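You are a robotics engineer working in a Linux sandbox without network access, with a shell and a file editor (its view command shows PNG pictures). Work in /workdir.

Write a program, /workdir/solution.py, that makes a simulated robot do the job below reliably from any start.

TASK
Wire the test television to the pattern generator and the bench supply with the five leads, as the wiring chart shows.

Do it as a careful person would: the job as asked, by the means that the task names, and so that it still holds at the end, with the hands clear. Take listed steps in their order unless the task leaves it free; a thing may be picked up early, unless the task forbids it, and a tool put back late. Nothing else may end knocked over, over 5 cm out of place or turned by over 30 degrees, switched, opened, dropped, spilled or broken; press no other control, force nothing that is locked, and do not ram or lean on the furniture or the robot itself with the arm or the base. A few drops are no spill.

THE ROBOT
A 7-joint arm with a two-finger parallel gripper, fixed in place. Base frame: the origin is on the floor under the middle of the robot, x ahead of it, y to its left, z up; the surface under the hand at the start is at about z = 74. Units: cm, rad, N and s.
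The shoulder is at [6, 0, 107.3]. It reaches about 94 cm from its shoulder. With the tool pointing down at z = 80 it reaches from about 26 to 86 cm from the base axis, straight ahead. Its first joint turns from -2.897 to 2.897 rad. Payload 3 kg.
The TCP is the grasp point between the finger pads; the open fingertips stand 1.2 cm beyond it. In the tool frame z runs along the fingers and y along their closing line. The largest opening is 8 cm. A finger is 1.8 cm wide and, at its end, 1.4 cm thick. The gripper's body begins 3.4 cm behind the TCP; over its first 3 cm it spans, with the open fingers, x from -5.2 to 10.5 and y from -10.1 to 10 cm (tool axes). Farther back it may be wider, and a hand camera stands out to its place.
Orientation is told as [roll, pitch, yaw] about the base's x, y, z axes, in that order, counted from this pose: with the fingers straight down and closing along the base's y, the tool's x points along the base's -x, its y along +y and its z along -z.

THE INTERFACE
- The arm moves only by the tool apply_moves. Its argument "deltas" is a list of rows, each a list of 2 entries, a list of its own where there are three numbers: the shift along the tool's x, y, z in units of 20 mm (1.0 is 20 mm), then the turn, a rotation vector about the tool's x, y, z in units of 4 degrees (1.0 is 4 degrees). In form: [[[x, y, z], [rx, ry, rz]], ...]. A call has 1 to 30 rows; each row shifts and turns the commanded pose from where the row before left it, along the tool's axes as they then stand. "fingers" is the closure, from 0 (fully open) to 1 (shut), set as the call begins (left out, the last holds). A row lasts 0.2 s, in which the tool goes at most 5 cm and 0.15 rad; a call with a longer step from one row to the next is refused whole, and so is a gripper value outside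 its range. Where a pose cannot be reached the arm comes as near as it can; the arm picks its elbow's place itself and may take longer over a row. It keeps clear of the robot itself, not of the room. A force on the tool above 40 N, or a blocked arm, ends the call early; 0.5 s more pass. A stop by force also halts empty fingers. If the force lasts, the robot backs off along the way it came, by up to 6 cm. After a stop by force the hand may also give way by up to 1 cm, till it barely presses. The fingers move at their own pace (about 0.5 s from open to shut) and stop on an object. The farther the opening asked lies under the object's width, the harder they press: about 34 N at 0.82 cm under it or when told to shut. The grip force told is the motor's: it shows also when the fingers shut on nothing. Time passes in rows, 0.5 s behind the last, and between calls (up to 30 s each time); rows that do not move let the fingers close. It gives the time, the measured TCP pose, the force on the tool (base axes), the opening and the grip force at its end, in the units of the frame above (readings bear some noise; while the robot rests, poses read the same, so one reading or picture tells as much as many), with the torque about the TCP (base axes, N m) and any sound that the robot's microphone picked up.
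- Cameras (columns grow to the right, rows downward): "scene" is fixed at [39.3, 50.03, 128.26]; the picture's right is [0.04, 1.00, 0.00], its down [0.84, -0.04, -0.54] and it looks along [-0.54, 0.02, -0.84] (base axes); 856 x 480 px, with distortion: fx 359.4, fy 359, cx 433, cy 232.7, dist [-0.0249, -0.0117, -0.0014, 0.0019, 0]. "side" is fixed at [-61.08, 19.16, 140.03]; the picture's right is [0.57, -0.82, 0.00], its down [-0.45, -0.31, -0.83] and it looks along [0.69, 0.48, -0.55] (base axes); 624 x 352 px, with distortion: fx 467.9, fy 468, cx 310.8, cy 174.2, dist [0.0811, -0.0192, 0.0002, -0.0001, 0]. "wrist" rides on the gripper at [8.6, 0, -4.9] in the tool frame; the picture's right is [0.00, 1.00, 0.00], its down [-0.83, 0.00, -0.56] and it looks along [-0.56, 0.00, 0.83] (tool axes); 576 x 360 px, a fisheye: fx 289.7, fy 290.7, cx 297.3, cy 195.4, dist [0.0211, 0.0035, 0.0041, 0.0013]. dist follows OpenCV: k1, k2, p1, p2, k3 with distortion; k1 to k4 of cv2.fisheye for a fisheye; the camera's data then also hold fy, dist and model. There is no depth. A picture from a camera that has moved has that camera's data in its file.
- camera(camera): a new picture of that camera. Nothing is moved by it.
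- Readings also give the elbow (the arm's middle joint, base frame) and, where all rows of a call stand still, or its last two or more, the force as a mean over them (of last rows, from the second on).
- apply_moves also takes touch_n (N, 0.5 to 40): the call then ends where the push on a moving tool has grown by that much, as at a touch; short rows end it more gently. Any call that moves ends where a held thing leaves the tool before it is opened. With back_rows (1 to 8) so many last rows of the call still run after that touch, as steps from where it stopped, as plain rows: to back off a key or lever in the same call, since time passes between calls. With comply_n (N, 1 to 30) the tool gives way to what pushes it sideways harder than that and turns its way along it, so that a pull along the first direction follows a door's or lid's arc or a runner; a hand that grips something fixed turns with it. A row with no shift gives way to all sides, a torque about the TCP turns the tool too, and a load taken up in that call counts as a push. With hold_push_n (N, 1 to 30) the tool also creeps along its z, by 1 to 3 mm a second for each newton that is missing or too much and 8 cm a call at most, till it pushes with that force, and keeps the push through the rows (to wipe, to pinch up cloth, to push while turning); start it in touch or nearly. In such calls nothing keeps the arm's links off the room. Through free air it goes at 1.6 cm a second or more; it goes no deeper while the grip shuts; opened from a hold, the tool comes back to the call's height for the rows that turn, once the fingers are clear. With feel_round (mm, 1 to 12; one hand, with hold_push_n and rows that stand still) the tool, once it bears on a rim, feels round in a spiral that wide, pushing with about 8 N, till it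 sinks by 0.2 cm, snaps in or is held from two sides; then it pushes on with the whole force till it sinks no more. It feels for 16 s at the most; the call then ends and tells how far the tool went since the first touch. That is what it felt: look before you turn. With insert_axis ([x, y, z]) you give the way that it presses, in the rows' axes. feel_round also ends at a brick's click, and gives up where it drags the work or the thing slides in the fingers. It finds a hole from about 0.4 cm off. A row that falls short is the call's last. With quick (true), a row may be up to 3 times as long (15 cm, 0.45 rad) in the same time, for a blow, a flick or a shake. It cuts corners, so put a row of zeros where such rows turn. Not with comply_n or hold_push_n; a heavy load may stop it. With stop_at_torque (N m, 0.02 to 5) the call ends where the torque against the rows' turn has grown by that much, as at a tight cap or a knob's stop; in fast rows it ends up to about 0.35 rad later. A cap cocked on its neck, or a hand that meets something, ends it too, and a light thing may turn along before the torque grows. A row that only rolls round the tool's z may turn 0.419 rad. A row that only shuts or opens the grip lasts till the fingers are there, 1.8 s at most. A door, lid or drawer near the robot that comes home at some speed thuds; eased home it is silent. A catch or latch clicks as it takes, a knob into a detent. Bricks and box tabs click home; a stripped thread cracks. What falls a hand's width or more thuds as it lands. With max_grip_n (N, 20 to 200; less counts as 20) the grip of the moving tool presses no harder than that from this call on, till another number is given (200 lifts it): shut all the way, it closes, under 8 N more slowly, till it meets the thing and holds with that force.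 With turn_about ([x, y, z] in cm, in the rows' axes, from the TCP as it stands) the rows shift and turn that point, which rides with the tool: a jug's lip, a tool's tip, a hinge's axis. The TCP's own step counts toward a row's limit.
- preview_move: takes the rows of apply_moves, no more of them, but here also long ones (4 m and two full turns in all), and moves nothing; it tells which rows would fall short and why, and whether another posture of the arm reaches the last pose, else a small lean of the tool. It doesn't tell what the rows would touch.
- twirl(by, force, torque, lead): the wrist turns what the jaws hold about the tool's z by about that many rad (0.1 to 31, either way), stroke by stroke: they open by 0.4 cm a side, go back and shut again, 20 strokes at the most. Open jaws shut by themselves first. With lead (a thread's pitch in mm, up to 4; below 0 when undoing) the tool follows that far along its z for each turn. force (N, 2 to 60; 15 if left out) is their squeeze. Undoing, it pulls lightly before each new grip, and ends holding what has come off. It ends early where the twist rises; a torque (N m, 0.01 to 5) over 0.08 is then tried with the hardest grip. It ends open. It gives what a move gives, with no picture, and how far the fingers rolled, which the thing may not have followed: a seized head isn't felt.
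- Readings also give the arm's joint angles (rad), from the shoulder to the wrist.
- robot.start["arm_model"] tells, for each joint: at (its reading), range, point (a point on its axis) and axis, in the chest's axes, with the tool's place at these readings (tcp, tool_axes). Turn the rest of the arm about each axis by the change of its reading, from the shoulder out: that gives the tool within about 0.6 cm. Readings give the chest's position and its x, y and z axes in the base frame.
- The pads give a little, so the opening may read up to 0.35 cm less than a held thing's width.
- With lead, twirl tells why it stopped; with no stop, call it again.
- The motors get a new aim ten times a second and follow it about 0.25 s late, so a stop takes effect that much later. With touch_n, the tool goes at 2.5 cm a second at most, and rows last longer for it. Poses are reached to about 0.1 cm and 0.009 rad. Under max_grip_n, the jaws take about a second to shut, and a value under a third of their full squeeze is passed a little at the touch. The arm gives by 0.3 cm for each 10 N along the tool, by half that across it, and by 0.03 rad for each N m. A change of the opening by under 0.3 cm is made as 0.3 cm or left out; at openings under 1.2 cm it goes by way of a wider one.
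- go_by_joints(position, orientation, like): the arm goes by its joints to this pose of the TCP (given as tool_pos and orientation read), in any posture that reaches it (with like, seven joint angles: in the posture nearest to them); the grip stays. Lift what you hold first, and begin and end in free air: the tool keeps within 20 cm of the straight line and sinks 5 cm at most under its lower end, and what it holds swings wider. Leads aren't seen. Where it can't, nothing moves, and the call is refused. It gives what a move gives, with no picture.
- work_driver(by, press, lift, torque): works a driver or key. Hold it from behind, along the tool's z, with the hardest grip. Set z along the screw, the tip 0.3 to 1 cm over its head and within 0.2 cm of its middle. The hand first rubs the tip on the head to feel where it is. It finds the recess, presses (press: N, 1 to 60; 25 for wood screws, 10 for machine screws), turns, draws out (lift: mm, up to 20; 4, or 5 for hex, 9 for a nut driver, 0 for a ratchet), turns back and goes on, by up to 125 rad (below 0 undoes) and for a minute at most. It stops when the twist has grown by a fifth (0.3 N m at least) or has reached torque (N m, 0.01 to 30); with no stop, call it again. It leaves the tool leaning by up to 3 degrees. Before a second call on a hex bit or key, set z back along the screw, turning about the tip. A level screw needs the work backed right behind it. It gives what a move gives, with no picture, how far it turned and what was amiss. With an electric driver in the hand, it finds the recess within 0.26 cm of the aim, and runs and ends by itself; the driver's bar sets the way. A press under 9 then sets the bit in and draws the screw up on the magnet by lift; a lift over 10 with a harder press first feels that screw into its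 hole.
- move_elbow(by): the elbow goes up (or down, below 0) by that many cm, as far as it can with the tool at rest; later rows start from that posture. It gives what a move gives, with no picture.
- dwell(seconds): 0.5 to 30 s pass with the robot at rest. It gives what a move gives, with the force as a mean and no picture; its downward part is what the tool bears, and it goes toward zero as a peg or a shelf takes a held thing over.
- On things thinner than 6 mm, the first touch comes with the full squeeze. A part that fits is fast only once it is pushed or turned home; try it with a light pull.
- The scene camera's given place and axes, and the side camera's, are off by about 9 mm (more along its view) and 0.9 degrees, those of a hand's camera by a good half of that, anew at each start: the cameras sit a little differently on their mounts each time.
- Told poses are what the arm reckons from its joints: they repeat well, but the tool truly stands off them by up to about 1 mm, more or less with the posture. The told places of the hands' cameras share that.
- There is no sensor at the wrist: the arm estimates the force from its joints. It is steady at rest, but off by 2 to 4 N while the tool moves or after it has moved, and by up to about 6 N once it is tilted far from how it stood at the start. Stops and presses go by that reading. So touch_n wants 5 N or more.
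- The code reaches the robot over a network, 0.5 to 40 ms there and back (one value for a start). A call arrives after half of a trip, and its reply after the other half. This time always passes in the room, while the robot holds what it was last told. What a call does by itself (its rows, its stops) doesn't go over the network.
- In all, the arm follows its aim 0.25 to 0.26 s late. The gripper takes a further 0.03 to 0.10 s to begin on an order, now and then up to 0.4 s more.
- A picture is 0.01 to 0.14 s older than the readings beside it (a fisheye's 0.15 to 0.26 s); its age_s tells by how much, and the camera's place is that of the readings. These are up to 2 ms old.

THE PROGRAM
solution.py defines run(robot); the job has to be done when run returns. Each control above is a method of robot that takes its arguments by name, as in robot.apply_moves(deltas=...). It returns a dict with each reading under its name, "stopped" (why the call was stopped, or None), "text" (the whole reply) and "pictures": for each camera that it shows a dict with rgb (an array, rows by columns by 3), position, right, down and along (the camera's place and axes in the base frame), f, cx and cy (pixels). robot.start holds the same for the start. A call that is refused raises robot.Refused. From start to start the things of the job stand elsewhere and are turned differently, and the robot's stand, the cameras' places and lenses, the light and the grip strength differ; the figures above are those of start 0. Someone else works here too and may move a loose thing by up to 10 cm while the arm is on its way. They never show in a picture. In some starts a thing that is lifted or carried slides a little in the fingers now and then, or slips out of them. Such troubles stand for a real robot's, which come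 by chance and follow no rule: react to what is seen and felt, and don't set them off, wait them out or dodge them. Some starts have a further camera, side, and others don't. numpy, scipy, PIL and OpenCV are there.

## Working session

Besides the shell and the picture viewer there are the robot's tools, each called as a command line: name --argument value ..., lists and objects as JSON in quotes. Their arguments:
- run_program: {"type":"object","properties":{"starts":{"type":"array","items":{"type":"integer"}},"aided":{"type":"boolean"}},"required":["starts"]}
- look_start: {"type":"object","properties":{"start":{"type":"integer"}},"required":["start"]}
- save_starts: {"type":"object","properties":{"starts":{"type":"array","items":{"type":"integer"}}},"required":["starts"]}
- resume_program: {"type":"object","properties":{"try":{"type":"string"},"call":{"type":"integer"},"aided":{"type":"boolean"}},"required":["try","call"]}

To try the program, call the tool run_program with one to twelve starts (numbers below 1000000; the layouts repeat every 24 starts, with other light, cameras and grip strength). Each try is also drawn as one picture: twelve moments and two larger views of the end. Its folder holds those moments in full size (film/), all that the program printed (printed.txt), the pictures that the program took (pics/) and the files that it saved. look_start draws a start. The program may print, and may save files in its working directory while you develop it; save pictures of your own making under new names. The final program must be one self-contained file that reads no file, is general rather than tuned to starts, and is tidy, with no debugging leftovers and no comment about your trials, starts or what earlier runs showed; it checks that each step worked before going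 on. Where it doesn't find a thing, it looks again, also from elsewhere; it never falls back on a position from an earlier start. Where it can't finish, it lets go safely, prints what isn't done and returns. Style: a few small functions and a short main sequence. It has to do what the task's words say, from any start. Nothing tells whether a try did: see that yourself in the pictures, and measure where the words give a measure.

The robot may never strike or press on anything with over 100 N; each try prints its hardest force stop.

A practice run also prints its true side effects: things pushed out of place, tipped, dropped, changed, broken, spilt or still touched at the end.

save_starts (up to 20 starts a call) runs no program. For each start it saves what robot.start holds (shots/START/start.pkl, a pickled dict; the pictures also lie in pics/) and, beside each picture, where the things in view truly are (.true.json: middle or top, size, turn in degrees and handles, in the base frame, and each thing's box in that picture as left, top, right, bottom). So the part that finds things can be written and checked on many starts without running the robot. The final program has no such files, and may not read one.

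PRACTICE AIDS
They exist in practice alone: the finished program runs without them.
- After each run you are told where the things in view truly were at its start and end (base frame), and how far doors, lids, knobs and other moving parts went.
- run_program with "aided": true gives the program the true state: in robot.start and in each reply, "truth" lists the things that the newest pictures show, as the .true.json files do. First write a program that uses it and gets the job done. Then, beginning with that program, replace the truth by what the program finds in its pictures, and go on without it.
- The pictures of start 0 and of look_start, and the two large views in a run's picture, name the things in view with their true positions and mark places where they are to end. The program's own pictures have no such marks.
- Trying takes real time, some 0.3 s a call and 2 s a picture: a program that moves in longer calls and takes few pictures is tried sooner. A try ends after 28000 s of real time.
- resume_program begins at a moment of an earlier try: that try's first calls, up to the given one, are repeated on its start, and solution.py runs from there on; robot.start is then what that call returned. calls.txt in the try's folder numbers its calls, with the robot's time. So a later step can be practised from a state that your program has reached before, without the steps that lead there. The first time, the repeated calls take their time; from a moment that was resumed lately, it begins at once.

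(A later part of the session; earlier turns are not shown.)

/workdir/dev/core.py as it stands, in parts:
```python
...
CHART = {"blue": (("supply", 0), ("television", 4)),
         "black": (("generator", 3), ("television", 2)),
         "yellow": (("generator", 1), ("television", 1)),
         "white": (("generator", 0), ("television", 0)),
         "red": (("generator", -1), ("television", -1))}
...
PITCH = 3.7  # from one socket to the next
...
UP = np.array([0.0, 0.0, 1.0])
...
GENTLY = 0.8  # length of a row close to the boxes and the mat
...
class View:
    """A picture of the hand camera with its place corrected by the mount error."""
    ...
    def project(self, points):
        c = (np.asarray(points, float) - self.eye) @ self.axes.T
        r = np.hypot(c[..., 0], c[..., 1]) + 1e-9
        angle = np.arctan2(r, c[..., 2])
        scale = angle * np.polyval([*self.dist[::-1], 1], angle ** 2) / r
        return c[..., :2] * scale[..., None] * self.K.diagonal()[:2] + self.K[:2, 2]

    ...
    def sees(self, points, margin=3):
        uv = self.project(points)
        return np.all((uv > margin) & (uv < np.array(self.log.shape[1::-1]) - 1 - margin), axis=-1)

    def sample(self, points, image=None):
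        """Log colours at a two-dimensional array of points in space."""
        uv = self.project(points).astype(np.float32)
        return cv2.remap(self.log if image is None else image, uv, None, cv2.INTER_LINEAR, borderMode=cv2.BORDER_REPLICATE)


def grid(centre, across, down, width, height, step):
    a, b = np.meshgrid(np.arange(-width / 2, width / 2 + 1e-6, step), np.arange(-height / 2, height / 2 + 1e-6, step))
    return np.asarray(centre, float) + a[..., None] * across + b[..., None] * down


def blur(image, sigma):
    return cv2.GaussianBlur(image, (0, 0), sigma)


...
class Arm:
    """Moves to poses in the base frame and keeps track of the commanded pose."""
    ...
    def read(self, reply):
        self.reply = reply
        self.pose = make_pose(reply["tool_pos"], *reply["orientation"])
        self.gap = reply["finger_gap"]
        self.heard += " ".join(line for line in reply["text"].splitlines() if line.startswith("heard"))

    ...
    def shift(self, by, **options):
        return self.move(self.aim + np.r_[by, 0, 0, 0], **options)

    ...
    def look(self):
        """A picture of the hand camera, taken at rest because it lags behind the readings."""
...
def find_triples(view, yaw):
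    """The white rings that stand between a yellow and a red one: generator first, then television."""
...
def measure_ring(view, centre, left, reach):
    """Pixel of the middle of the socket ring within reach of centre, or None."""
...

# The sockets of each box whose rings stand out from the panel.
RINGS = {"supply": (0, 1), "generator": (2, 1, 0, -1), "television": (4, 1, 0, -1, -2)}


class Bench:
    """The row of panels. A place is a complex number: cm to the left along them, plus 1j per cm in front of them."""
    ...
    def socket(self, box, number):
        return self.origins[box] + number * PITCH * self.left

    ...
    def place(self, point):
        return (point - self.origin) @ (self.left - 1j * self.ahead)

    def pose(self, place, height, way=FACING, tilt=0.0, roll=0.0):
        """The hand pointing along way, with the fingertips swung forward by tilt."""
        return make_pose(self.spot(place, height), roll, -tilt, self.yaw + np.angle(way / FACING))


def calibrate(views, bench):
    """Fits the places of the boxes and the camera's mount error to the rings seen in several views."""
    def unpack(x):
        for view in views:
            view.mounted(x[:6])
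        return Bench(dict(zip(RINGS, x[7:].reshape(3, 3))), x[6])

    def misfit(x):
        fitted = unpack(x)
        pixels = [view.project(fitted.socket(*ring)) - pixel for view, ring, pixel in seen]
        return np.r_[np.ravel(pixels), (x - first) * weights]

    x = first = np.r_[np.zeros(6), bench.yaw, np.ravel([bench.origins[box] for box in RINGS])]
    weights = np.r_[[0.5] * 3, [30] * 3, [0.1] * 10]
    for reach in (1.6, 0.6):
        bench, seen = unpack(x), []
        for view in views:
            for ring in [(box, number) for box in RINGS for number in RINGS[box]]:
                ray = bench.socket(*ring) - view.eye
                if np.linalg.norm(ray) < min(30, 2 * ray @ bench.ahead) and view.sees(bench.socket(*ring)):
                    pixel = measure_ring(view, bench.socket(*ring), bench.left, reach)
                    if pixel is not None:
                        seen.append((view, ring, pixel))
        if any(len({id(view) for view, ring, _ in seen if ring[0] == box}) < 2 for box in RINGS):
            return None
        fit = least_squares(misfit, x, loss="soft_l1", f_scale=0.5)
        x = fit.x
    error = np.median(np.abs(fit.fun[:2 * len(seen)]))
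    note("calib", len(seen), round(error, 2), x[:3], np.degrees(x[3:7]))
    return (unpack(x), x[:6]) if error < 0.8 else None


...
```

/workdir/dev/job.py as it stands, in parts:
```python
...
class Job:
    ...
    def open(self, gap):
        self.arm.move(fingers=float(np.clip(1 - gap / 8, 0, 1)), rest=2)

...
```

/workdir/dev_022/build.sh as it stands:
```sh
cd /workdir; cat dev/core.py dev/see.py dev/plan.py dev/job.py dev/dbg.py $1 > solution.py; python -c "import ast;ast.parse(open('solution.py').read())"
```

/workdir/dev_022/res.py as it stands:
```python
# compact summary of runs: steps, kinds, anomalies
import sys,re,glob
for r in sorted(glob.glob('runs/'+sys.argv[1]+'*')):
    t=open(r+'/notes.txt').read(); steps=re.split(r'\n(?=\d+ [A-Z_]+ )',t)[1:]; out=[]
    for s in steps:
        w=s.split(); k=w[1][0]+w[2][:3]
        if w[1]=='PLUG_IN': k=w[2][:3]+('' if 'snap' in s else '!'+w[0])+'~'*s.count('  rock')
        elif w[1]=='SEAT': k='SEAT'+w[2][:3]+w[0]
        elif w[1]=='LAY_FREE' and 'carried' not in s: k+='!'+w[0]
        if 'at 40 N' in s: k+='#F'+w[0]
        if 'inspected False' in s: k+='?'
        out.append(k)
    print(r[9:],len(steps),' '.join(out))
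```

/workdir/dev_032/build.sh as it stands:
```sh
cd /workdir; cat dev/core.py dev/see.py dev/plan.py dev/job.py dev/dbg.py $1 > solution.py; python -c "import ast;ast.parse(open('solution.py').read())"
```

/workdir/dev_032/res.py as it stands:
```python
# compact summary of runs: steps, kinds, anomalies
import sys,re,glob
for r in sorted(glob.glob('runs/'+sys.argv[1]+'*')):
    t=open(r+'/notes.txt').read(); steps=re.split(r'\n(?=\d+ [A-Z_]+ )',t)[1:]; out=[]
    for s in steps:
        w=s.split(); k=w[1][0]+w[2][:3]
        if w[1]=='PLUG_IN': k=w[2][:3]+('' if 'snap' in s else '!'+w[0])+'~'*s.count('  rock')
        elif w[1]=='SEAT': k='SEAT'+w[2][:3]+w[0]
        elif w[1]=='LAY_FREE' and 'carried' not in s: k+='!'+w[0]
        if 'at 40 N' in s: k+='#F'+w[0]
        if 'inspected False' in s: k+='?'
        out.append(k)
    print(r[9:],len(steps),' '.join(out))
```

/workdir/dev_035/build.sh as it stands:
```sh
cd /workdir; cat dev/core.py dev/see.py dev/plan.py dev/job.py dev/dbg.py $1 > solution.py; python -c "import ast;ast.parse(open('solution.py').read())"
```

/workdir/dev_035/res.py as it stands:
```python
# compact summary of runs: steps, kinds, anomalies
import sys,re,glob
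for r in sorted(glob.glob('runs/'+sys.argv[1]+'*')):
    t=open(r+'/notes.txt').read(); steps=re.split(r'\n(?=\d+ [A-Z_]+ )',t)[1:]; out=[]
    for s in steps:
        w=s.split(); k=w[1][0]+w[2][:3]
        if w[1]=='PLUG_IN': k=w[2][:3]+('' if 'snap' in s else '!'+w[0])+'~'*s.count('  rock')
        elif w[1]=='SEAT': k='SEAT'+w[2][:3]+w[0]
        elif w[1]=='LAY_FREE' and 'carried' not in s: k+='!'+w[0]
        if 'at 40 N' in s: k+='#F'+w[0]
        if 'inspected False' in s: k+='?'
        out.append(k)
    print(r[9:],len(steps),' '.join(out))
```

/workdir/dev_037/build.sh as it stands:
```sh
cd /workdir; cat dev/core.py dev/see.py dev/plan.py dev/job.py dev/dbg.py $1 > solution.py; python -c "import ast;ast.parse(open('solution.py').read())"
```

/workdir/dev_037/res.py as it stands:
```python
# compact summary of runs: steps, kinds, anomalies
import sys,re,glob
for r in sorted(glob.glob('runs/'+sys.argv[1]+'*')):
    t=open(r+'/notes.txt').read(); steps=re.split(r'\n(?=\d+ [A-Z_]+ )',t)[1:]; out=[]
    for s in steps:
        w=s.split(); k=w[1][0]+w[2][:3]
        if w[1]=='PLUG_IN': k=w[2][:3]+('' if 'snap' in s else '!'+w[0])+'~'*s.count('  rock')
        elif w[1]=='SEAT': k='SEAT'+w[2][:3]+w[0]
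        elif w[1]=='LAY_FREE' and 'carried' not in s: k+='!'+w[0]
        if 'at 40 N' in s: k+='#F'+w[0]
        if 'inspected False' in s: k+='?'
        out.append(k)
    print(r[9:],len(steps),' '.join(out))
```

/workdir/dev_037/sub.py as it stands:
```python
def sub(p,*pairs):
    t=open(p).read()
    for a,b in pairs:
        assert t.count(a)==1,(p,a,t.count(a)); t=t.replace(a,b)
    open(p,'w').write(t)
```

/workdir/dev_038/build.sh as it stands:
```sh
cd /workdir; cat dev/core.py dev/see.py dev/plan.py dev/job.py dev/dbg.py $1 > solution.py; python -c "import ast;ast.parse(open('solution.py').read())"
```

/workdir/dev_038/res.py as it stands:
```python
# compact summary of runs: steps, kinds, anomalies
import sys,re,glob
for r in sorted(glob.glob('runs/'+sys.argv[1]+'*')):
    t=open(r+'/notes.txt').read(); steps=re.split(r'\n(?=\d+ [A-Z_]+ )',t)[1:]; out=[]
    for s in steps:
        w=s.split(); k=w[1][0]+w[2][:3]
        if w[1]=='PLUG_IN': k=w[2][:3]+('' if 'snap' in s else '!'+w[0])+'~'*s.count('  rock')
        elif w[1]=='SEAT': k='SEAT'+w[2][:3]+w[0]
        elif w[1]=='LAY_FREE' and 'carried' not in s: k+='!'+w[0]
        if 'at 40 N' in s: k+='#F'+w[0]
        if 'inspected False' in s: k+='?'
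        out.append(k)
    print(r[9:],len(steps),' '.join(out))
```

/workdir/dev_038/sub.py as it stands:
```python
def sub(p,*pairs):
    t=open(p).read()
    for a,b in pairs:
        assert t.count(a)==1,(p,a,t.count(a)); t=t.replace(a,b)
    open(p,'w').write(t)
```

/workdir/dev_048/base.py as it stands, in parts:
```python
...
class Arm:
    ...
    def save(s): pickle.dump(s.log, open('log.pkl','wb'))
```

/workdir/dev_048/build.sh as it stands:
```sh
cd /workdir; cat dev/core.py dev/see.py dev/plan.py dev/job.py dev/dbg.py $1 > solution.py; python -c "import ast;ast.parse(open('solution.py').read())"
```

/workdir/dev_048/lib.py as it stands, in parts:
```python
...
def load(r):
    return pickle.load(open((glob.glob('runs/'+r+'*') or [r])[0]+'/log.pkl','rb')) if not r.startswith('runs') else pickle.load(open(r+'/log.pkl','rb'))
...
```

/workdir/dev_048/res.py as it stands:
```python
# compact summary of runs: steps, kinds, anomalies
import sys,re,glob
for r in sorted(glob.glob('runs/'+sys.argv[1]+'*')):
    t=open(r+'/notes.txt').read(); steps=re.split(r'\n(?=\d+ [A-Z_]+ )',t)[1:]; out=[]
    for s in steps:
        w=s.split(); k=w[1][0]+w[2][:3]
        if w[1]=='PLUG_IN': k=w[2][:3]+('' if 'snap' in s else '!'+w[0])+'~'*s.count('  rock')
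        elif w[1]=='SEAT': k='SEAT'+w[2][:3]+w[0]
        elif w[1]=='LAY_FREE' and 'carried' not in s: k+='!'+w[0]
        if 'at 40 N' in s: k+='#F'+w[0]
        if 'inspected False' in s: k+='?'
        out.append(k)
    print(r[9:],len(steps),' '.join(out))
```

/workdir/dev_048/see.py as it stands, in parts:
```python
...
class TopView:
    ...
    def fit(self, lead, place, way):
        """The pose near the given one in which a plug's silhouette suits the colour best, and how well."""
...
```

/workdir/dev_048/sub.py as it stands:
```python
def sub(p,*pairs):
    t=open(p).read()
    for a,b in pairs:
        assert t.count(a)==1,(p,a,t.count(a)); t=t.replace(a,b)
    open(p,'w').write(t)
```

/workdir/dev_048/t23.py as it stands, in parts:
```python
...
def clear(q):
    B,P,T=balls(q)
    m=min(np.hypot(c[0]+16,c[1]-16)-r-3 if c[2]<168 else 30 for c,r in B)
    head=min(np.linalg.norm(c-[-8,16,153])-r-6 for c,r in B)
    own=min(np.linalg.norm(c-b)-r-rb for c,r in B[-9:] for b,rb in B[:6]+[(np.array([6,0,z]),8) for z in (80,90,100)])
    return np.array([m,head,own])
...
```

```bash
cd /workdir; cat runs/062_start247/notes.txt | cut -c1-200; python dev/res.py 062; python - <<'E'
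import pickle,numpy as np
from PIL import Image
np.set_printoptions(suppress=True,precision=2,linewidth=200)
L=pickle.load(open('runs/062_start247/log.pkl','rb'))
for i,e in enumerate(L): print(i,e['tag'],e['clock'],e['pose'],e['balance'])
W=Image.new('RGB',(576*3,360*3))
for k,e in enumerate(L[:9]): W.paste(Image.fromarray(e['pic']['rgb']),(576*(k%3),360*(k//3)))
W.save('v/m.png')
E
```

```text
  elbow [-0.59, 0.435, 0.489, 2.147, 0.735, 0.332, -0.927] None [-0.09 -0.01 -0.04 -0.    0.   -0.  ]
  elbow [0.108, 0.41, -0.415, 2.089, -0.311, 0.447, 0.035] None [-0.11  0.   -0.11  0.    0.01 -0.  ]
  resync [-0.25 -0.03 -0.15]
  elbow [-0.585, 0.391, 0.483, 2.171, 0.763, 0.347, -0.927] None [ 0.05  0.04  0.09  0.    0.   -0.  ]
start246 16 Rwhi Rbla blu yel red Lblu Lwhi Lyel bla yel whi red Lbla whi blu bla
start247 0 
start255 18 Rwhi Lblu Lwhi Rbla Rbla Lwhi Rbla whi yel red Rbla yel blu bla whi red bla blu
start259 19 Rwhi Rbla Lblu Lred Rbla Lbla Rbla red Lwhi Rbla yel blu bla yel whi red whi blu bla
start264 17 Rwhi Lblu Rbla Lwhi Lblu Rbla red yel bla whi red blu Lbla whi blu~ yel bla
start275 22 Rbla Rbla Rbla Rbla Lblu Lbla Rwhi Rwhi Lblu Rwhi Rwhi blu red Lwhi yel whi bla blu bla whi yel red
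start292 17 Rbla Rbla red whi yel Rbla Lwhi blu bla Lblu Rbla Rbla bla blu red whi yel
start316 14 Rbla Rbla red whi yel bla blu Lwhi blu Rbla bla yel red whi
0 find_bench 2.1 [ 45.72  -4.83 104.02  -0.    -0.25   0.09] None
1 survey 6.0 [68.8   6.93 88.04 -0.   -0.43  0.  ] [ 0.05  0.01 -0.06]
2 survey 8.2 [66.87  1.9  88.98  0.   -0.09  0.61] [ 0.05  0.01 -0.06]
3 survey 10.5 [68.9  -6.06 88.06  0.35 -0.43  0.  ] [ 0.05  0.01 -0.06]
4 survey 12.7 [ 68.85 -10.02  86.98   0.    -0.35  -0.61] [ 0.05  0.01 -0.06]
5 survey 14.9 [ 66.9  -20.07  90.01  -0.35  -0.17   0.  ] [ 0.05  0.01 -0.06]
6 survey 17.1 [ 68.91 -30.04  86.96   0.    -0.44   0.53] [ 0.05  0.01 -0.06]
7 survey 18.8 [ 70.   -34.05  86.11   0.    -0.43   0.  ] [ 0.05  0.01 -0.06]
8 survey 21.0 [ 67.99 -39.05  88.     0.    -0.09  -0.61] [ 0.05  0.01 -0.06]
9 find_bench 27.7 [ 45.69  -4.74 104.04   0.    -0.24   0.09] [ 0.05  0.01 -0.06]
10 survey 31.4 [67.7   6.94 89.01  0.   -0.43  0.01] [ 0.05  0.01 -0.06]
11 survey 33.5 [65.69  1.94 89.98  0.01 -0.08  0.62] [ 0.05  0.01 -0.06]
12 survey 38.2 [67.76 -6.08 88.95  0.35 -0.43  0.01] [ 0.05  0.01 -0.06]
13 survey 40.4 [ 67.83 -10.05  87.96   0.    -0.34  -0.61] [ 0.05  0.01 -0.06]
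14 survey 44.8 [ 65.87 -20.08  90.9   -0.35  -0.17   0.  ] [ 0.05  0.01 -0.06]
15 survey 47.0 [ 67.81 -30.1   87.85   0.01  -0.43   0.52] [ 0.05  0.01 -0.06]
16 survey 48.7 [ 69.16 -33.98  87.04   0.    -0.43   0.01] [ 0.05  0.01 -0.06]
17 survey 50.9 [ 67.18 -39.01  88.96   0.    -0.09  -0.6 ] [ 0.05  0.01 -0.06]
18 find_bench 57.4 [ 45.75  -4.78 104.09   0.    -0.25   0.09] [ 0.05  0.01 -0.06]
19 survey 61.0 [67.18  7.03 90.08  0.01 -0.43 -0.01] [ 0.05  0.01 -0.06]
20 survey 63.2 [65.15  2.07 91.09  0.   -0.09  0.61] [ 0.05  0.01 -0.06]
21 survey 67.8 [67.15 -5.93 90.07  0.35 -0.43 -0.  ] [ 0.05  0.01 -0.06]
22 survey 69.9 [67.22 -9.86 89.06  0.   -0.35 -0.61] [ 0.05  0.01 -0.06]
23 survey 72.1 [ 65.14 -19.96  92.05  -0.35  -0.17  -0.  ] [ 0.05  0.01 -0.06]
24 survey 74.3 [ 67.11 -30.    89.     0.    -0.43   0.52] [ 0.05  0.01 -0.06]
25 survey 76.1 [ 68.09 -33.9   88.02   0.01  -0.43  -0.  ] [ 0.05  0.01 -0.06]
26 survey 78.3 [ 66.12 -38.94  89.99  -0.    -0.08  -0.61] [ 0.05  0.01 -0.06]
```

View /workdir/v/m.png

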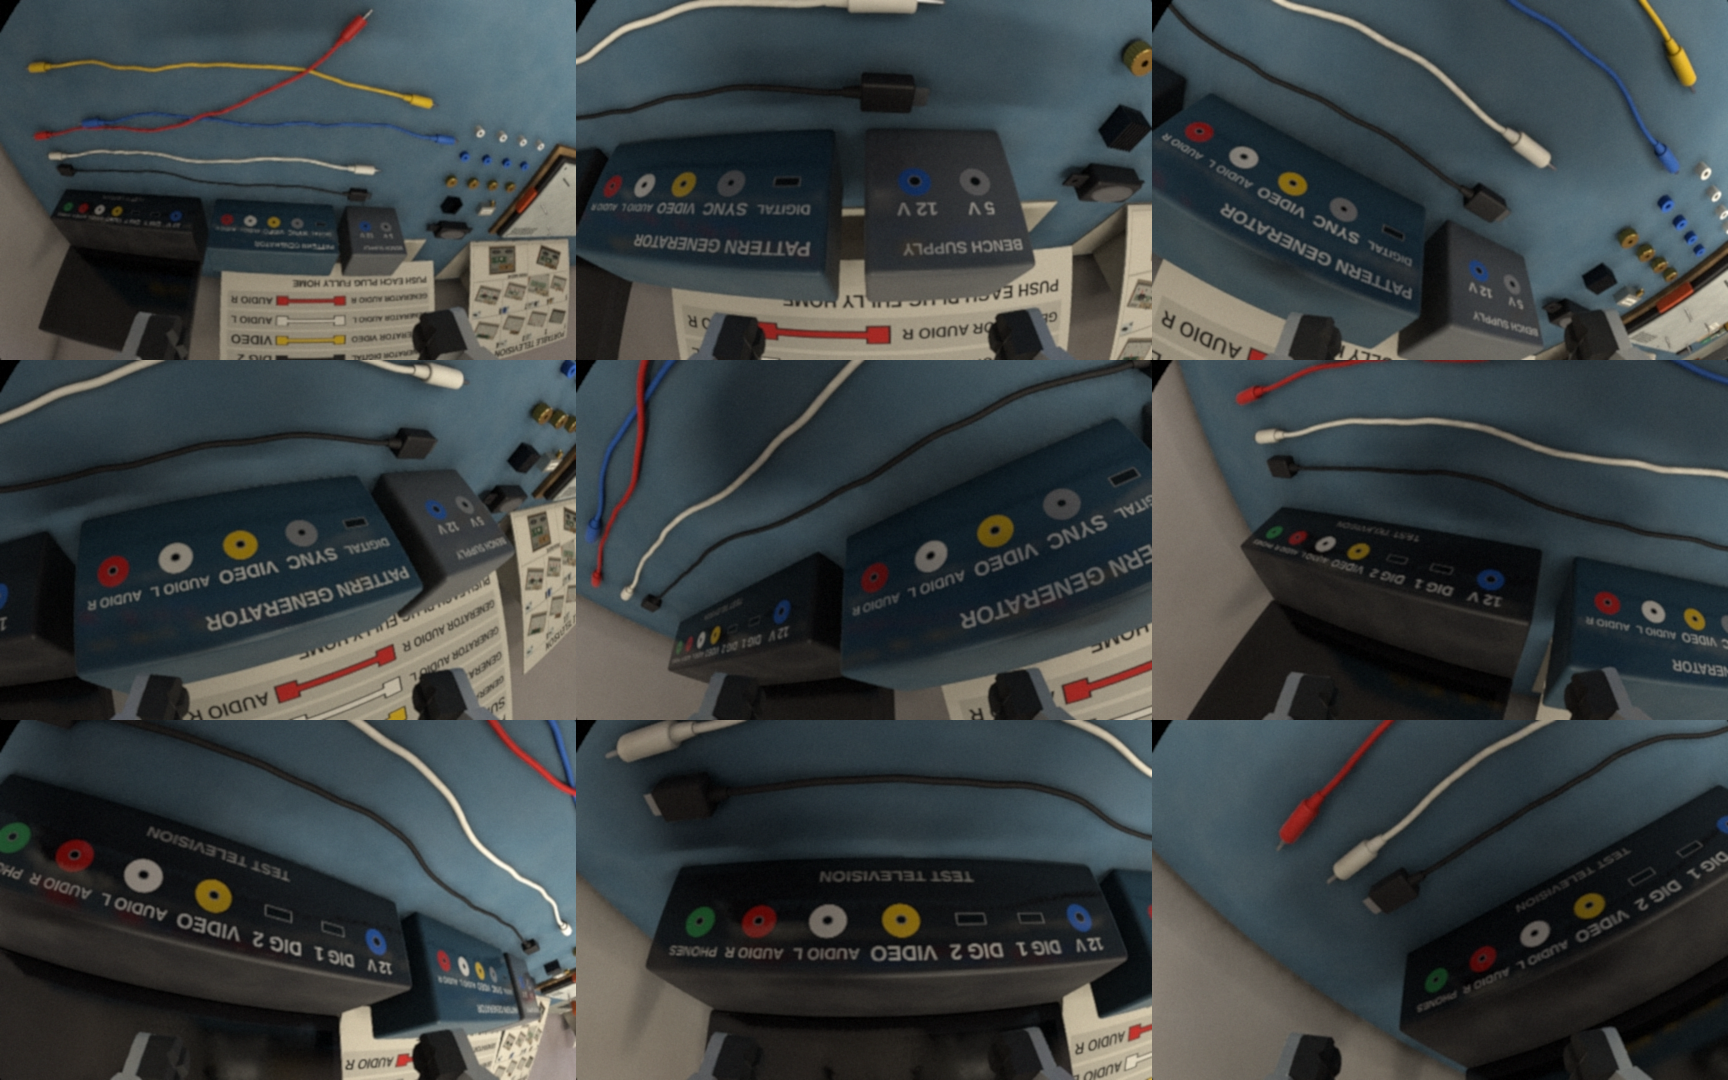

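```bash
cd /workdir && cat > dev/t27.py <<'E'
import sys,pickle
exec(open('dev/core.py').read())
def note(*a): print(*a)
np.set_printoptions(suppress=True,precision=2,linewidth=200)
L=pickle.load(open(sys.argv[1]+'/log.pkl','rb'))
v=View(L[0]['pic'],np.zeros(6)); yaw=L[0]['pose'][5]
g,t=find_triples(v,yaw); print(g,t,v.balance)
left=(g-t)/np.linalg.norm(g-t)
bench=Bench({"supply":g+5*PITCH*left,"generator":g,"television":t},np.arctan2(-left[0],left[1]))
views=[View(e['pic'],np.zeros(6),v.balance) for e in L[1:9]]
for k,view in enumerate(views):
    out=[]
    for ring in [(box, number) for box in RINGS for number in RINGS[box]]:
        ray = bench.socket(*ring) - view.eye
        if np.linalg.norm(ray) < min(30, 2 * ray @ bench.ahead) and view.sees(bench.socket(*ring)):
            p=measure_ring(view, bench.socket(*ring), bench.left, 1.6)
            out.append((ring[0][:3]+str(ring[1]), None if p is None else np.round(p-view.project(bench.socket(*ring))).tolist()))
    print(k,out)
print(calibrate(views,bench))
E
python dev/t27.py runs/062_start247; python dev/t27.py runs/062_start255
```

```text
[ 74.87 -10.02  78.5 ] [ 74.95 -38.54  78.5 ] [ 0.05  0.01 -0.06]
0 [('sup0', [17.0, -2.0]), ('sup1', [22.0, -2.0]), ('gen2', [-7.0, -2.0]), ('gen1', [-12.0, -1.0]), ('gen0', [-15.0, -0.0]), ('gen-1', [14.0, -1.0])]
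1 [('sup0', None), ('sup1', [-15.0, -8.0]), ('gen2', [10.0, 3.0]), ('gen1', [5.0, 1.0]), ('gen0', [-0.0, -2.0]), ('gen-1', [-4.0, -4.0])]
2 [('sup0', None), ('sup1', [-11.0, -2.0]), ('gen2', [12.0, -6.0]), ('gen1', [6.0, -5.0]), ('gen0', [-2.0, -3.0]), ('gen-1', [-9.0, -1.0])]
3 [('gen2', [18.0, -12.0]), ('gen1', [10.0, -9.0]), ('gen0', [2.0, -5.0]), ('gen-1', [-5.0, -2.0]), ('tel4', [-3.0, -0.0])]
4 [('gen2', [-12.0, -8.0]), ('gen1', [-17.0, -8.0]), ('gen0', [-21.0, -9.0]), ('gen-1', [21.0, -0.0]), ('tel4', None), ('tel1', [10.0, -0.0])]
5 [('gen-1', None), ('tel4', None), ('tel1', None), ('tel0', [29.0, 3.0]), ('tel-1', [18.0, -0.0]), ('tel-2', None)]
6 [('gen-1', None), ('tel4', None), ('tel1', None), ('tel0', [28.0, -1.0]), ('tel-1', [15.0, -1.0]), ('tel-2', [5.0, 0.0])]
7 [('tel4', None), ('tel1', [-25.0, 6.0]), ('tel0', [21.0, -17.0]), ('tel-1', [15.0, -12.0]), ('tel-2', [8.0, -9.0])]
None
[72.53 -9.6  78.5 ] [ 72.88 -36.12  78.5 ] [ 0.01 -0.   -0.01]
0 [('sup0', [-1.0, 2.0]), ('sup1', [-4.0, 2.0]), ('gen2', [6.0, 2.0]), ('gen1', [7.0, 1.0]), ('gen0', [8.0, 1.0]), ('gen-1', [8.0, 1.0])]
1 [('sup0', [-6.0, 2.0]), ('sup1', [-7.0, 2.0]), ('gen2', [-1.0, 5.0]), ('gen1', [1.0, 6.0]), ('gen0', [3.0, 7.0]), ('gen-1', [4.0, 7.0])]
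2 [('sup0', None), ('sup1', [-8.0, 2.0]), ('gen2', [-1.0, 1.0]), ('gen1', [2.0, 0.0]), ('gen0', [5.0, -1.0]), ('gen-1', [8.0, -1.0]), ('tel4', [5.0, -1.0])]
3 [('gen2', [-2.0, -1.0]), ('gen1', [1.0, -2.0]), ('gen0', [3.0, -3.0]), ('gen-1', [5.0, -3.0]), ('tel4', [1.0, -2.0])]
4 [('gen2', [-7.0, -0.0]), ('gen1', [-6.0, -0.0]), ('gen0', [-5.0, -0.0]), ('gen-1', [-4.0, 0.0]), ('tel4', [-7.0, -1.0]), ('tel1', [-3.0, -1.0]), ('tel0', [-2.0, -0.0])]
5 [('gen-1', [-8.0, -2.0]), ('tel4', [-11.0, -4.0]), ('tel1', [-7.0, -3.0]), ('tel0', [-4.0, -3.0]), ('tel-1', [-1.0, -2.0]), ('tel-2', [1.0, -2.0])]
6 [('gen-1', [-8.0, -3.0]), ('tel4', [-12.0, -4.0]), ('tel1', [-8.0, -4.0]), ('tel0', [-5.0, -3.0]), ('tel-1', [-3.0, -3.0]), ('tel-2', [-1.0, -3.0])]
7 [('tel4', None), ('tel1', [-8.0, -3.0]), ('tel0', [-6.0, -4.0]), ('tel-1', [-5.0, -4.0]), ('tel-2', [-4.0, -4.0])]
calib 44 0.16 [ 0.36  0.53 -0.44] [-0.29 -0.08 -0.38 -0.08]
(<__main__.Bench object at 0x7f27a172f950>, array([ 0.36,  0.53, -0.44, -0.01, -0.  , -0.01]))
```

```bash
cd /workdir && cp -r dev dev_062 && python - <<'E'
exec(open('dev/sub.py').read())
sub('dev/core.py',('''# The sockets of each box whose rings stand out from the panel.
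RINGS = {"supply": (0, 1), "generator": (2, 1, 0, -1), "television": (4, 1, 0, -1, -2)}
''','''def spot_ring(view, centre, left, tint):
    """Pixel of the ring near centre that has most of a tint, or None."""
    points = grid(centre, -left, -UP, 10, 7, 0.1)
    colour = view.sample(points) @ np.float32(tint)
    score = (blur(colour, 5) - blur(colour, 16)) * view.sees(points, 12)
    best = np.unravel_index(score.argmax(), score.shape)
    return view.project(points[best]) if score[best] > 0.15 else None


# The sockets of each box whose rings stand out from the panel, and the tints of the blue, yellow and red ones.
RINGS = {"supply": (0, 1), "generator": (2, 1, 0, -1), "television": (4, 1, 0, -1, -2)}
TINTS = {ring: tint for lead, tint in (("blue", (-1, 0, 1)), ("yellow", (0, 1, -1)), ("red", (1, -1, 0))) for ring in CHART[lead]}
'''),
('''    for reach in (1.6, 0.6):
        bench, seen = unpack(x), []
        for view in views:
            for ring in [(box, number) for box in RINGS for number in RINGS[box]]:
                ray = bench.socket(*ring) - view.eye
                if np.linalg.norm(ray) < min(30, 2 * ray @ bench.ahead) and view.sees(bench.socket(*ring)):
                    pixel = measure_ring(view, bench.socket(*ring), bench.left, reach)
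                    if pixel is not None:
                        seen.append((view, ring, pixel))
''','''    every = [(box, number) for box in RINGS for number in RINGS[box]]
    for find, rings in ((spot_ring, TINTS), (measure_ring, dict.fromkeys(every, 1.2)), (measure_ring, dict.fromkeys(every, 0.6))):
        bench, seen = unpack(x), []
        for view in views:
            for ring, hint in rings.items():
                ray = bench.socket(*ring) - view.eye
                if np.linalg.norm(ray) < min(30, 2 * ray @ bench.ahead) and view.sees(bench.socket(*ring)):
                    pixel = find(view, bench.socket(*ring), bench.left, hint)
                    if pixel is not None:
                        seen.append((view, ring, pixel))
'''),
('''        x = fit.x
''','''        x = fit.x
        note("  pass", len(seen), np.percentile(np.abs(fit.fun[:2 * len(seen)]), [50, 90, 100]))
'''))
E
cat > dev/t28.py <<'E'
import sys,pickle,glob,copy
from multiprocessing import Pool
import numpy as np
np.set_printoptions(suppress=True,precision=2,linewidth=200)
def load(p):
    d={'NOTES':[]}; exec(open(p).read(),d); d['note']=lambda *a: d['NOTES'].append(a); return d
NEW=load('dev/core.py'); OLD=load('dev_062/core.py')
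def go(M,L,err):
    M['NOTES'].clear()
    def pic(e):
        p=dict(e['pic']); ax=np.array([p[k] for k in ('right','down','along')],float); p['position']=np.array(p['position'])+err@ax; return p
    k=[i for i,e in enumerate(L) if e['tag']=='survey'][0]
    v=M['View'](pic(L[k-1]),np.zeros(6)); r=M['find_triples'](v,L[k-1]['pose'][5])
    if r is None: return 'notriple'
    g,t=r; left=(g-t)/np.linalg.norm(g-t)
    bench=M['Bench']({"supply":g+5*3.7*left,"generator":g,"television":t},np.arctan2(-left[0],left[1]))
    r=M['calibrate']([M['View'](pic(e),np.zeros(6),v.balance) for e in L[k:k+8]],bench)
    return None if r is None else (np.ravel(list(r[0].origins.values())),r[1])
def one(f):
    L=pickle.load(open(f,'rb'))
    if not any(e['tag']=='survey' for e in L): return None
    z=np.zeros(3); a=go(OLD,L,z); b=go(NEW,L,z); notes=list(NEW['NOTES'])
    return f,a,b,notes
if __name__=='__main__':
    fs=sorted(f for f in glob.glob('runs/*/log.pkl') if f.split('/')[1][:3]>=sys.argv[1])
    with Pool(4) as P:
        for r in P.imap(one,fs):
            if r is None: continue
            f,a,b,n=r
            ok=lambda r: isinstance(r,tuple)
            print(f.split('/')[1], 'old',ok(a),'new',ok(b), round(abs(a[0]-b[0]).max(),3) if ok(a) and ok(b) else '', b[1][:3] if ok(b) else b, [(x[1],x[2]) for x in n[:1]], n[-1][1:3] if n else '',flush=True)
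E
nproc; time timeout 560 python dev/t28.py 056
```

```text
2
056_start172 old True new True 0.002 [-0.19  0.27 -0.81] [(28, array([0.21, 1.29, 2.79]))] (46, np.float64(0.21))
056_start220 old True new True 0.002 [ 0.81  0.38 -0.5 ] [(28, array([0.5, 1.6, 2.4]))] (46, np.float64(0.23))
057_start172 old True new True 0.001 [-0.04  0.22 -0.77] [(28, array([0.47, 1.62, 2.18]))] (46, np.float64(0.22))
057_start220 old True new True 0.001 [ 0.82  0.4  -0.56] [(28, array([0.52, 1.27, 2.12]))] (46, np.float64(0.33))
057_start240 old True new True 0.002 [-0.04 -0.05 -0.08] [(28, array([0.71, 2.06, 5.74]))] (45, np.float64(0.17))
057_start245 old True new True 0.002 [-0.86 -0.15  0.13] [(28, array([0.42, 1.47, 4.55]))] (45, np.float64(0.22))
057_start251 old True new True 0.003 [-0.19  0.58 -0.28] [(27, array([0.33, 0.69, 1.59]))] (46, np.float64(0.14))
057_start268 old True new True 0.003 [-0.22  0.11  0.78] [(28, array([0.63, 2.55, 4.14]))] (44, np.float64(0.12))
062_start246 old True new True 0.002 [-0.08 -0.63  0.23] [(28, array([0.6 , 1.95, 4.16]))] (45, np.float64(0.24))
062_start247 old False new True  [-0.15 -0.76  1.05] [(25, array([0.66, 2.41, 4.04]))] (42, np.float64(0.21))
062_start255 old True new True 0.003 [ 0.36  0.53 -0.44] [(28, array([0.29, 1.32, 5.28]))] (45, np.float64(0.14))
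062_start259 old True new True 0.001 [0.26 0.26 0.09] [(28, array([0.44, 1.48, 4.11]))] (47, np.float64(0.25))
062_start264 old True new True 0.001 [ 0.17 -0.15 -0.55] [(28, array([0.61, 2.12, 5.22]))] (47, np.float64(0.29))
062_start275 old True new True 0.002 [-0.48  0.57  1.  ] [(28, array([ 0.43,  1.63, 10.49]))] (46, np.float64(0.2))
062_start292 old True new True 0.001 [-0.02 -0.3   0.2 ] [(28, array([0.56, 2.35, 5.56]))] (44, np.float64(0.22))
062_start316 old True new True 0.002 [-0.09 -0.26  0.4 ] [(28, array([0.59, 2.87, 4.48]))] (43, np.float64(0.21))
real	0m26.077s
user	0m45.568s
sys	0m1.510s
```

```bash
cd /workdir; time timeout 570 python dev/t28.py 011 > v/t28.txt; wc -l v/t28.txt; grep -c "new True" v/t28.txt; grep -v "new True" v/t28.txt | cut -c1-200; awk '{print $6}' v/t28.txt | sort -n | tail -3
```

```text
154 v/t28.txt
148
032_start106 old False new False  notriple [] 
045_start1060 old False new False  notriple [] 
045_start1180 old False new False  notriple [] 
047_start1180 old False new False  None [] 
047_start144 old False new False  None [] 
047_start148 old False new False  None [] 
0.019
0.02
0.046
real	3m52.079s
user	7m19.626s
sys	0m12.276s
```

```bash
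cd /workdir && cat > dev/t29.py <<'E'
exec(open('dev/t28.py').read().split("if __name__")[0])
def two(a):
    f,seed=a
    L=pickle.load(open(f,'rb'))
    if not any(e['tag']=='survey' for e in L): return None
    b=go(NEW,L,np.zeros(3))
    if not isinstance(b,tuple): return None
    rng=np.random.default_rng(seed); d=rng.normal(size=3)*[1,1,1.5]; d*=2.0/np.linalg.norm(d)
    err=b[1][:3]-d   # total mount error becomes d, 2 cm long
    o=go(OLD,L,err); c=go(NEW,L,err)
    return f,d,isinstance(o,tuple),(abs(c[0]-b[0]).max() if isinstance(c,tuple) else c)
if __name__=='__main__':
    fs=sorted(f for f in glob.glob('runs/*/log.pkl') if '035'<=f.split('/')[1][:3])
    with Pool(2) as P:
        for r in P.imap(two,[(f,k) for k,f in enumerate(fs)]):
            if r: print(r[0].split('/')[1],r[1],'old',r[2],'new',r[3],flush=True)
E
timeout 570 python dev/t29.py > v/t29.txt; wc -l v/t29.txt; grep -c "old True" v/t29.txt; awk '$NF=="None"||$NF=="notriple"||$NF>0.06' v/t29.txt
```

```text
65 v/t29.txt
44
036_start133 [ 0.95 -1.6   0.75] old False new notriple
036_start138 [-0.55 -1.43  1.28] old False new notriple
048_start148 [-1.34 -1.45  0.28] old False new notriple
062_start247 [ 0.18  1.9  -0.6 ] old False new notriple
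```

```bash
cd /workdir && grep -B8 -A6 "^t 3[12][0-9]\." runs/062_start259/notes.txt | cut -c1-220 | head -60; grep -h "soft force" runs/062_*/notes.txt | awk '{print $3}' | sort -n | sed -n '1p;2p;3p;$p'; grep -h "full force" runs/062_*/notes.txt | awk '{print $3}' | sort -n | sed -n '1p;2p;3p;$p'; grep -h "  soft (" runs/062_*/notes.txt | grep -E "row" | cut -c1-200; grep -c JAM runs/062_*/notes.txt
```

```text
  full force 43.2
  target (-35.5+21.3j) 148.32
  carried (-35.4+21.3j) 8.4 F [ 0 -1  0] gap 1.16 
t 298.4 blu(16,25)0.99 blu(-29,12)0.98 bla(-25,9)0.98 bla(25,15)0.99 yel(-28,23)0.99 yel(23,29)0.99 whi(11,11)0.98 whi(-36,22)0.98 red(-27,30)0.99 
  options rake-bla-25:3.3 plug-whi11:7.7 lay_-blu-29:8.3 lay_-bla-25:10.5 lay_-whi-36:11.0 lay_-whi11:11.4 lay_-bla25:14.2 plug-blu16:16.8
35 RAKE black (-24.6+8.7j) grip (-4.6+1.2j) 1.5 0.35 3.15
  down (-20.4+6.5j) 1.46 F [ 0 -2  1] gap 0.0 
  raked (-20.4+9j) 1.48 F [-1 -1 -1] gap 0.0 row 7: F changed by as much as was aske
t 321.3 blu(16,25)0.97 blu(-29,12)0.98 bla(25,15)0.99 bla(-25,10)0.94 yel(-28,23)0.99 yel(23,29)0.99 whi(11,11)0.98 whi(-36,22)0.98 red(-27,30)0.99 
  options plug-yel23:0.9 plug-blu-29:2.0 lay_-blu-29:6.0 plug-whi11:8.2 lay_-whi11:11.9 lay_-bla25:15.0 plug-blu16:16.6 lay_-bla-25:16.8
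37 PLUG_IN yellow (22.8+28.5j) grip (-0.3-0j) 1.62 0.17 2.2
  close (0.1-0.08j) 0.15 0.99
  down (22.5+28.5j) 1.67 F [0 0 1] gap 2.21 
  step 1.6 1.61 0.0 [0.9, 0.1, 1.8] 
  soft (22.5+28.5j) 1.65 F [1 0 2] gap 1.21 
15.0
15.1
15.8
21.3
19.6
20.8
32.2
44.6
runs/062_start246/notes.txt:0
runs/062_start247/notes.txt:0
runs/062_start255/notes.txt:0
runs/062_start259/notes.txt:0
runs/062_start264/notes.txt:0
runs/062_start275/notes.txt:0
runs/062_start292/notes.txt:0
runs/062_start316/notes.txt:0
```

```bash
cd /workdir && grep -B4 -A3 -E "full force (19.6|20.8|32.2)" runs/062_*/notes.txt | cut -c1-200; cat runs/062_start259/printed.txt; grep -B4 -A3 " 314.1 s" runs/062_start259/calls.txt; grep -h "raked" runs/0[3-6]*/notes.txt | grep -c . ; grep -h "raked" runs/0[3-6]*/notes.txt | grep  "row" | cut -c1-120 | tail -30
```

```text
runs/062_start255/notes.txt-  step 1.6 1.59 0.1 [0.2, -0.3, 1.7] 
runs/062_start255/notes.txt-  soft (-33.2+10.5j) 1.64 F [0 0 2] gap 1.19 
runs/062_start255/notes.txt-  soft force 20.4
runs/062_start255/notes.txt-  shut (-33.2+10.5j) 1.65 F [0 0 2] gap 1.19 
runs/062_start255/notes.txt:  full force 19.6
runs/062_start255/notes.txt-  target (-26.7+28.8j) 145.62
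runs/062_start255/notes.txt-  carried (-26.8+28.9j) 8.48 F [2 2 1] gap 1.19 
runs/062_start255/notes.txt-t 124.6 blu(-31,14)0.99 blu(18,22)0.99 bla(17,5)0.98 bla(-34,6)0.97 yel(-28,23)0.99 yel(23,28)0.99 whi(19,10)0.99 whi(-27,29)0.97 red(15,17)0.99 red(-36,19)0.99 
--
runs/062_start255/notes.txt-  step 2.4 2.38 0.2 [0.0, 1.7, 0.6] 
runs/062_start255/notes.txt-  soft (-33.2+12.7j) 1.65 F [-1  2  1] gap 2.04 
runs/062_start255/notes.txt-  soft force 18.4
runs/062_start255/notes.txt-  shut (-33.2+12.7j) 1.64 F [-1  2  1] gap 2.02 
runs/062_start255/notes.txt:  full force 32.2
runs/062_start255/notes.txt-  carried (-19.7+8.7j) 8.55 F [1 0 0] gap 2.02 
runs/062_start255/notes.txt-  pre (-19.7+3.1j) 5.48 F [0 0 0] gap 2.02 
runs/062_start255/notes.txt-  feel (-19.6+1.4j) 5.51 F [-2  2 -1] gap 2.02 row 5: it sank and bears again, or is held from two sides;  heard: snap
--
runs/062_start275/notes.txt-  step 1.6 1.58 0.1 [0.0, 1.0, -0.2] 
runs/062_start275/notes.txt-  soft (-15.6+32j) 1.73 F [0 1 0] gap 1.16 
runs/062_start275/notes.txt-  soft force 20.3
runs/062_start275/notes.txt-  shut (-15.6+32j) 1.73 F [0 1 0] gap 1.16 
runs/062_start275/notes.txt:  full force 20.8
runs/062_start275/notes.txt-  carried (-12.2+8.8j) 8.53 F [0 1 0] gap 1.16 
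runs/062_start275/notes.txt-  pre (-12.1+3.3j) 5.57 F [0 1 0] gap 1.16 
runs/062_start275/notes.txt-  feel (-12.2+1.8j) 5.51 F [ 0  1 -2] gap 1.19 row 5: it sank and bears again, or is held from two sides;  heard: snap
314.1 ['do_next_step', 'rake', 'shift'] [70.0, 28.0, 75.5] gap 0.0 stopped in row 1: the force on the tool passed its limit at 40 N (the readi
steps 19
185 309.1 s apply_moves
186 310.2 s apply_moves
187 311.5 s apply_moves
188 313.5 s apply_moves
189 314.1 s apply_moves
190 315.6 s apply_moves
191 318.0 s apply_moves
192 318.0 s camera
305
  raked (17.4+6.5j) 1.45 F [ 0 -2  6] gap 0.0 row 8: F changed by as much as was aske
  raked (-35.6+3.2j) 1.5 F [ 0 -4  3] gap 0.0 row 4: F changed by as much as was aske
  raked (-35.5+4.5j) 1.44 F [-2 -1  4] gap 0.0 row 6: F changed by as much as was aske
  raked (12.5+7.3j) 1.69 F [1 0 4] gap 0.0 row 9: F changed by as much as was aske
  raked (22.1+7.2j) 1.51 F [-2  1  2] gap 0.0 row 6: F changed by as much as was aske
  raked (17.5+6.3j) 1.58 F [ 1 -1  1] gap 0.0 row 7: F changed by as much as was aske
  raked (-24.1+9.2j) 1.5 F [0 0 0] gap 0.0 row 4: F changed by as much as was aske
  raked (11.6+7.6j) 1.49 F [-4 -2  2] gap 0.0 row 4: F changed by as much as was aske
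  raked (-35.5+8.8j) 1.43 F [-3  2  3] gap 0.0 row 5: F changed by as much as was aske
  raked (-23.1+3.8j) 1.49 F [ 0 -1  4] gap 0.0 row 3: F changed by as much as was aske
  raked (18.2+7.8j) 1.55 F [ 0 -3  2] gap 0.0 row 9: F changed by as much as was aske
  raked (18.6+9.2j) 1.5 F [ 0 -5  8] gap 0.0 row 5: F changed by as much as was aske
  raked (-25.4+8j) 1.66 F [-1  0  0] gap 0.0 row 9: F changed by as much as was aske
  raked (15.7+9.6j) 1.49 F [ 3  0 -1] gap 0.0 row 8: F changed by as much as was aske
  raked (-34.6+8.5j) 1.44 F [-2  0  1] gap 0.0 row 12: F changed by as much as was ask
  raked (-26.1+8.7j) 1.5 F [-3  1  5] gap 0.0 row 4: F changed by as much as was aske
  raked (-27.3+9.5j) 1.52 F [0 0 2] gap 0.0 row 7: F changed by as much as was aske
  raked (19.8+8.9j) 1.43 F [-1 -3  4] gap 0.0 row 5: F changed by as much as was aske
  raked (6.2+5.1j) 1.43 F [-1 -1  2] gap 0.0 row 8: F changed by as much as was aske
  raked (-24.1+3.9j) 1.63 F [-1 -2  0] gap 0.0 row 4: F changed by as much as was aske
  raked (-35.1+10.7j) 1.45 F [ 0 -4  4] gap 0.0 row 6: F changed by as much as was aske
  raked (-22.9+3.8j) 1.49 F [ 1 -3  4] gap 0.0 row 4: F changed by as much as was aske
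  raked (18.3+8.3j) 1.51 F [ 1 -4  5] gap 0.0 row 9: F changed by as much as was aske
  raked (-25.4+9.3j) 1.54 F [ 0 -2  1] gap 0.0 row 6: F changed by as much as was aske
  raked (-34.4+7.3j) 1.82 F [-1 -1  1] gap 0.0 row 5: F changed by as much as was aske
  raked (12.6+6.9j) 1.49 F [-2  0  3] gap 0.0 row 8: F changed by as much as was aske
  raked (-20.4+9j) 1.48 F [-1 -1 -1] gap 0.0 row 7: F changed by as much as was aske
  raked (15.7+6j) 1.45 F [0 2 0] gap 0.0 row 7: F changed by as much as was aske
  raked (6.2+5.1j) 1.5 F [ 0  2 -1] gap 0.0 row 8: F changed by as much as was aske
  raked (16.8+7.4j) 1.52 F [ 2 -2  5] gap 0.0 row 3: F changed by as much as was aske
```

```bash
cd /workdir && cat > dev/e15.py <<'E'

def main(robot):
    e=pickle.load(open('/workdir/runs/062_start259/log.pkl','rb'))[35]
    arm=Arm(robot); bench=Bench(*e['bench'])
    def show(tag): print(tag,arm.reply['clock'],np.round(bench.place(arm.pose[:3]),2),arm.pose[2:],arm.gap,arm.reply['finger_force'],arm.reply['force'],arm.reply['stopped'])
    show('start'); arm.settled=True; arm.look()
    arm.shift(1.5 * UP + 0.7 * bench.ahead, step=GENTLY); show('off'); arm.look()
E
sh dev/build.sh dev/e15.py
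```

```text
(no output)
```

resume_program --try "062_start259" --call 188

```text
start 259: the program ran to its end; ended at 315 s after 4 calls; force stops 1, the hardest at 40 N; side effects: hk black lead is still touched; picture: runs/063_start259/film.png
truly, at the start (base frame, cm): blue power lead middle [52.2, 40.3, 74.3]; blue power plug middle [33.5, 57.7, 74.6], turned 47.0 degrees; blue power plug middle [71.0, 23.2, 74.6], turned -133.0 degrees; black digital lead middle [58.3, 44.4, 74.3]; black digital plug middle [41.2, 63.2, 74.6], turned 42.0 degrees; black digital plug middle [75.4, 25.5, 74.6], turned -138.0 degrees; yellow video lead middle [45.7, 29.1, 74.3]; yellow video plug middle [25.5, 45.0, 74.6], turned 52.0 degrees; yellow video plug middle [65.9, 13.2, 74.6], turned -128.0 degrees; white audio lead middle [65.7, 32.7, 74.3]; white audio plug middle [48.6, 51.9, 74.6], turned 42.0 degrees; white audio plug middle [83.0, 13.7, 74.6], turned -138.0 degrees; red audio lead middle [52.7, 33.1, 74.3]; red audio plug middle [33.4, 50.1, 74.6], turned 49.0 degrees; red audio plug middle [72.2, 16.4, 74.6], turned -131.0 degrees; white spacer middle [25.9, 58.5, 74.6], turned 135.0 degrees
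truly, at the end (base frame, cm): blue power lead middle [56.4, 35.4, 74.4]; blue power plug middle [33.0, 42.0, 74.7], turned 80.0 degrees; blue power plug middle [74.0, 19.4, 74.7], turned -148.0 degrees; black digital lead middle [54.8, 42.5, 74.4]; black digital plug middle [33.6, 56.0, 74.6], turned 64.0 degrees; black digital plug middle [72.3, 24.4, 74.6], turned -135.0 degrees; yellow video lead middle [45.7, 29.1, 74.3]; yellow video plug middle [25.5, 45.0, 74.7], turned 52.0 degrees; yellow video plug middle [65.9, 13.2, 74.7], turned -128.0 degrees; white audio lead middle [63.1, 31.0, 74.3]; white audio plug middle [46.0, 48.9, 74.7], turned 62.0 degrees; white audio plug middle [72.1, 7.6, 74.7], turned -172.0 degrees; red audio lead middle [55.4, 31.3, 75.2]; red audio plug middle [63.5, 45.3, 78.5], turned -45.0 degrees; red audio plug middle [59.9, 8.4, 74.7], turned -175.0 degrees
start 313.5 (-20.37+8.95j) [75.49 -0.   -0.35  0.79] 0.0 33.4 [-1.3, -1.1, -1.2] stopped in row 7: the force on the tool changed by as much as was asked; the commanded pose now lies on the row's line, as far along as the tool got
off 314.1 (-20.36+8.89j) [75.52 -0.   -0.35  0.79] 0.0 33.6 [-0.3, -0.7, 0.4] stopped in row 1: the force on the tool passed its limit at 40 N (the readings are from after the stop); the commanded pose is now the measured one
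```

```bash
cd /workdir && ls runs/063_start259/film runs/063_start259/pics; python - <<'E'
import pickle,numpy as np
from PIL import Image
L=pickle.load(open('runs/063_start259/log.pkl','rb'))
W=Image.new('RGB',(1152,1440))
for k,e in enumerate(L[:2]): W.paste(Image.fromarray((255*(e['pic']['rgb']/255.)**0.6).astype('uint8')).resize((1152,720),Image.BICUBIC),(0,720*k))
W.save('v/m.png')
E
```

```text
runs/063_start259/film:
00_0s.png
01_17s.png
02_42s.png
03_61s.png
04_80s.png
05_97s.png
06_126s.png
07_153s.png
08_185s.png
09_224s.png
10_278s.png
11_315s.png

runs/063_start259/pics:
225_wrist.json
225_wrist.png
228_wrist.json
228_wrist.png
```

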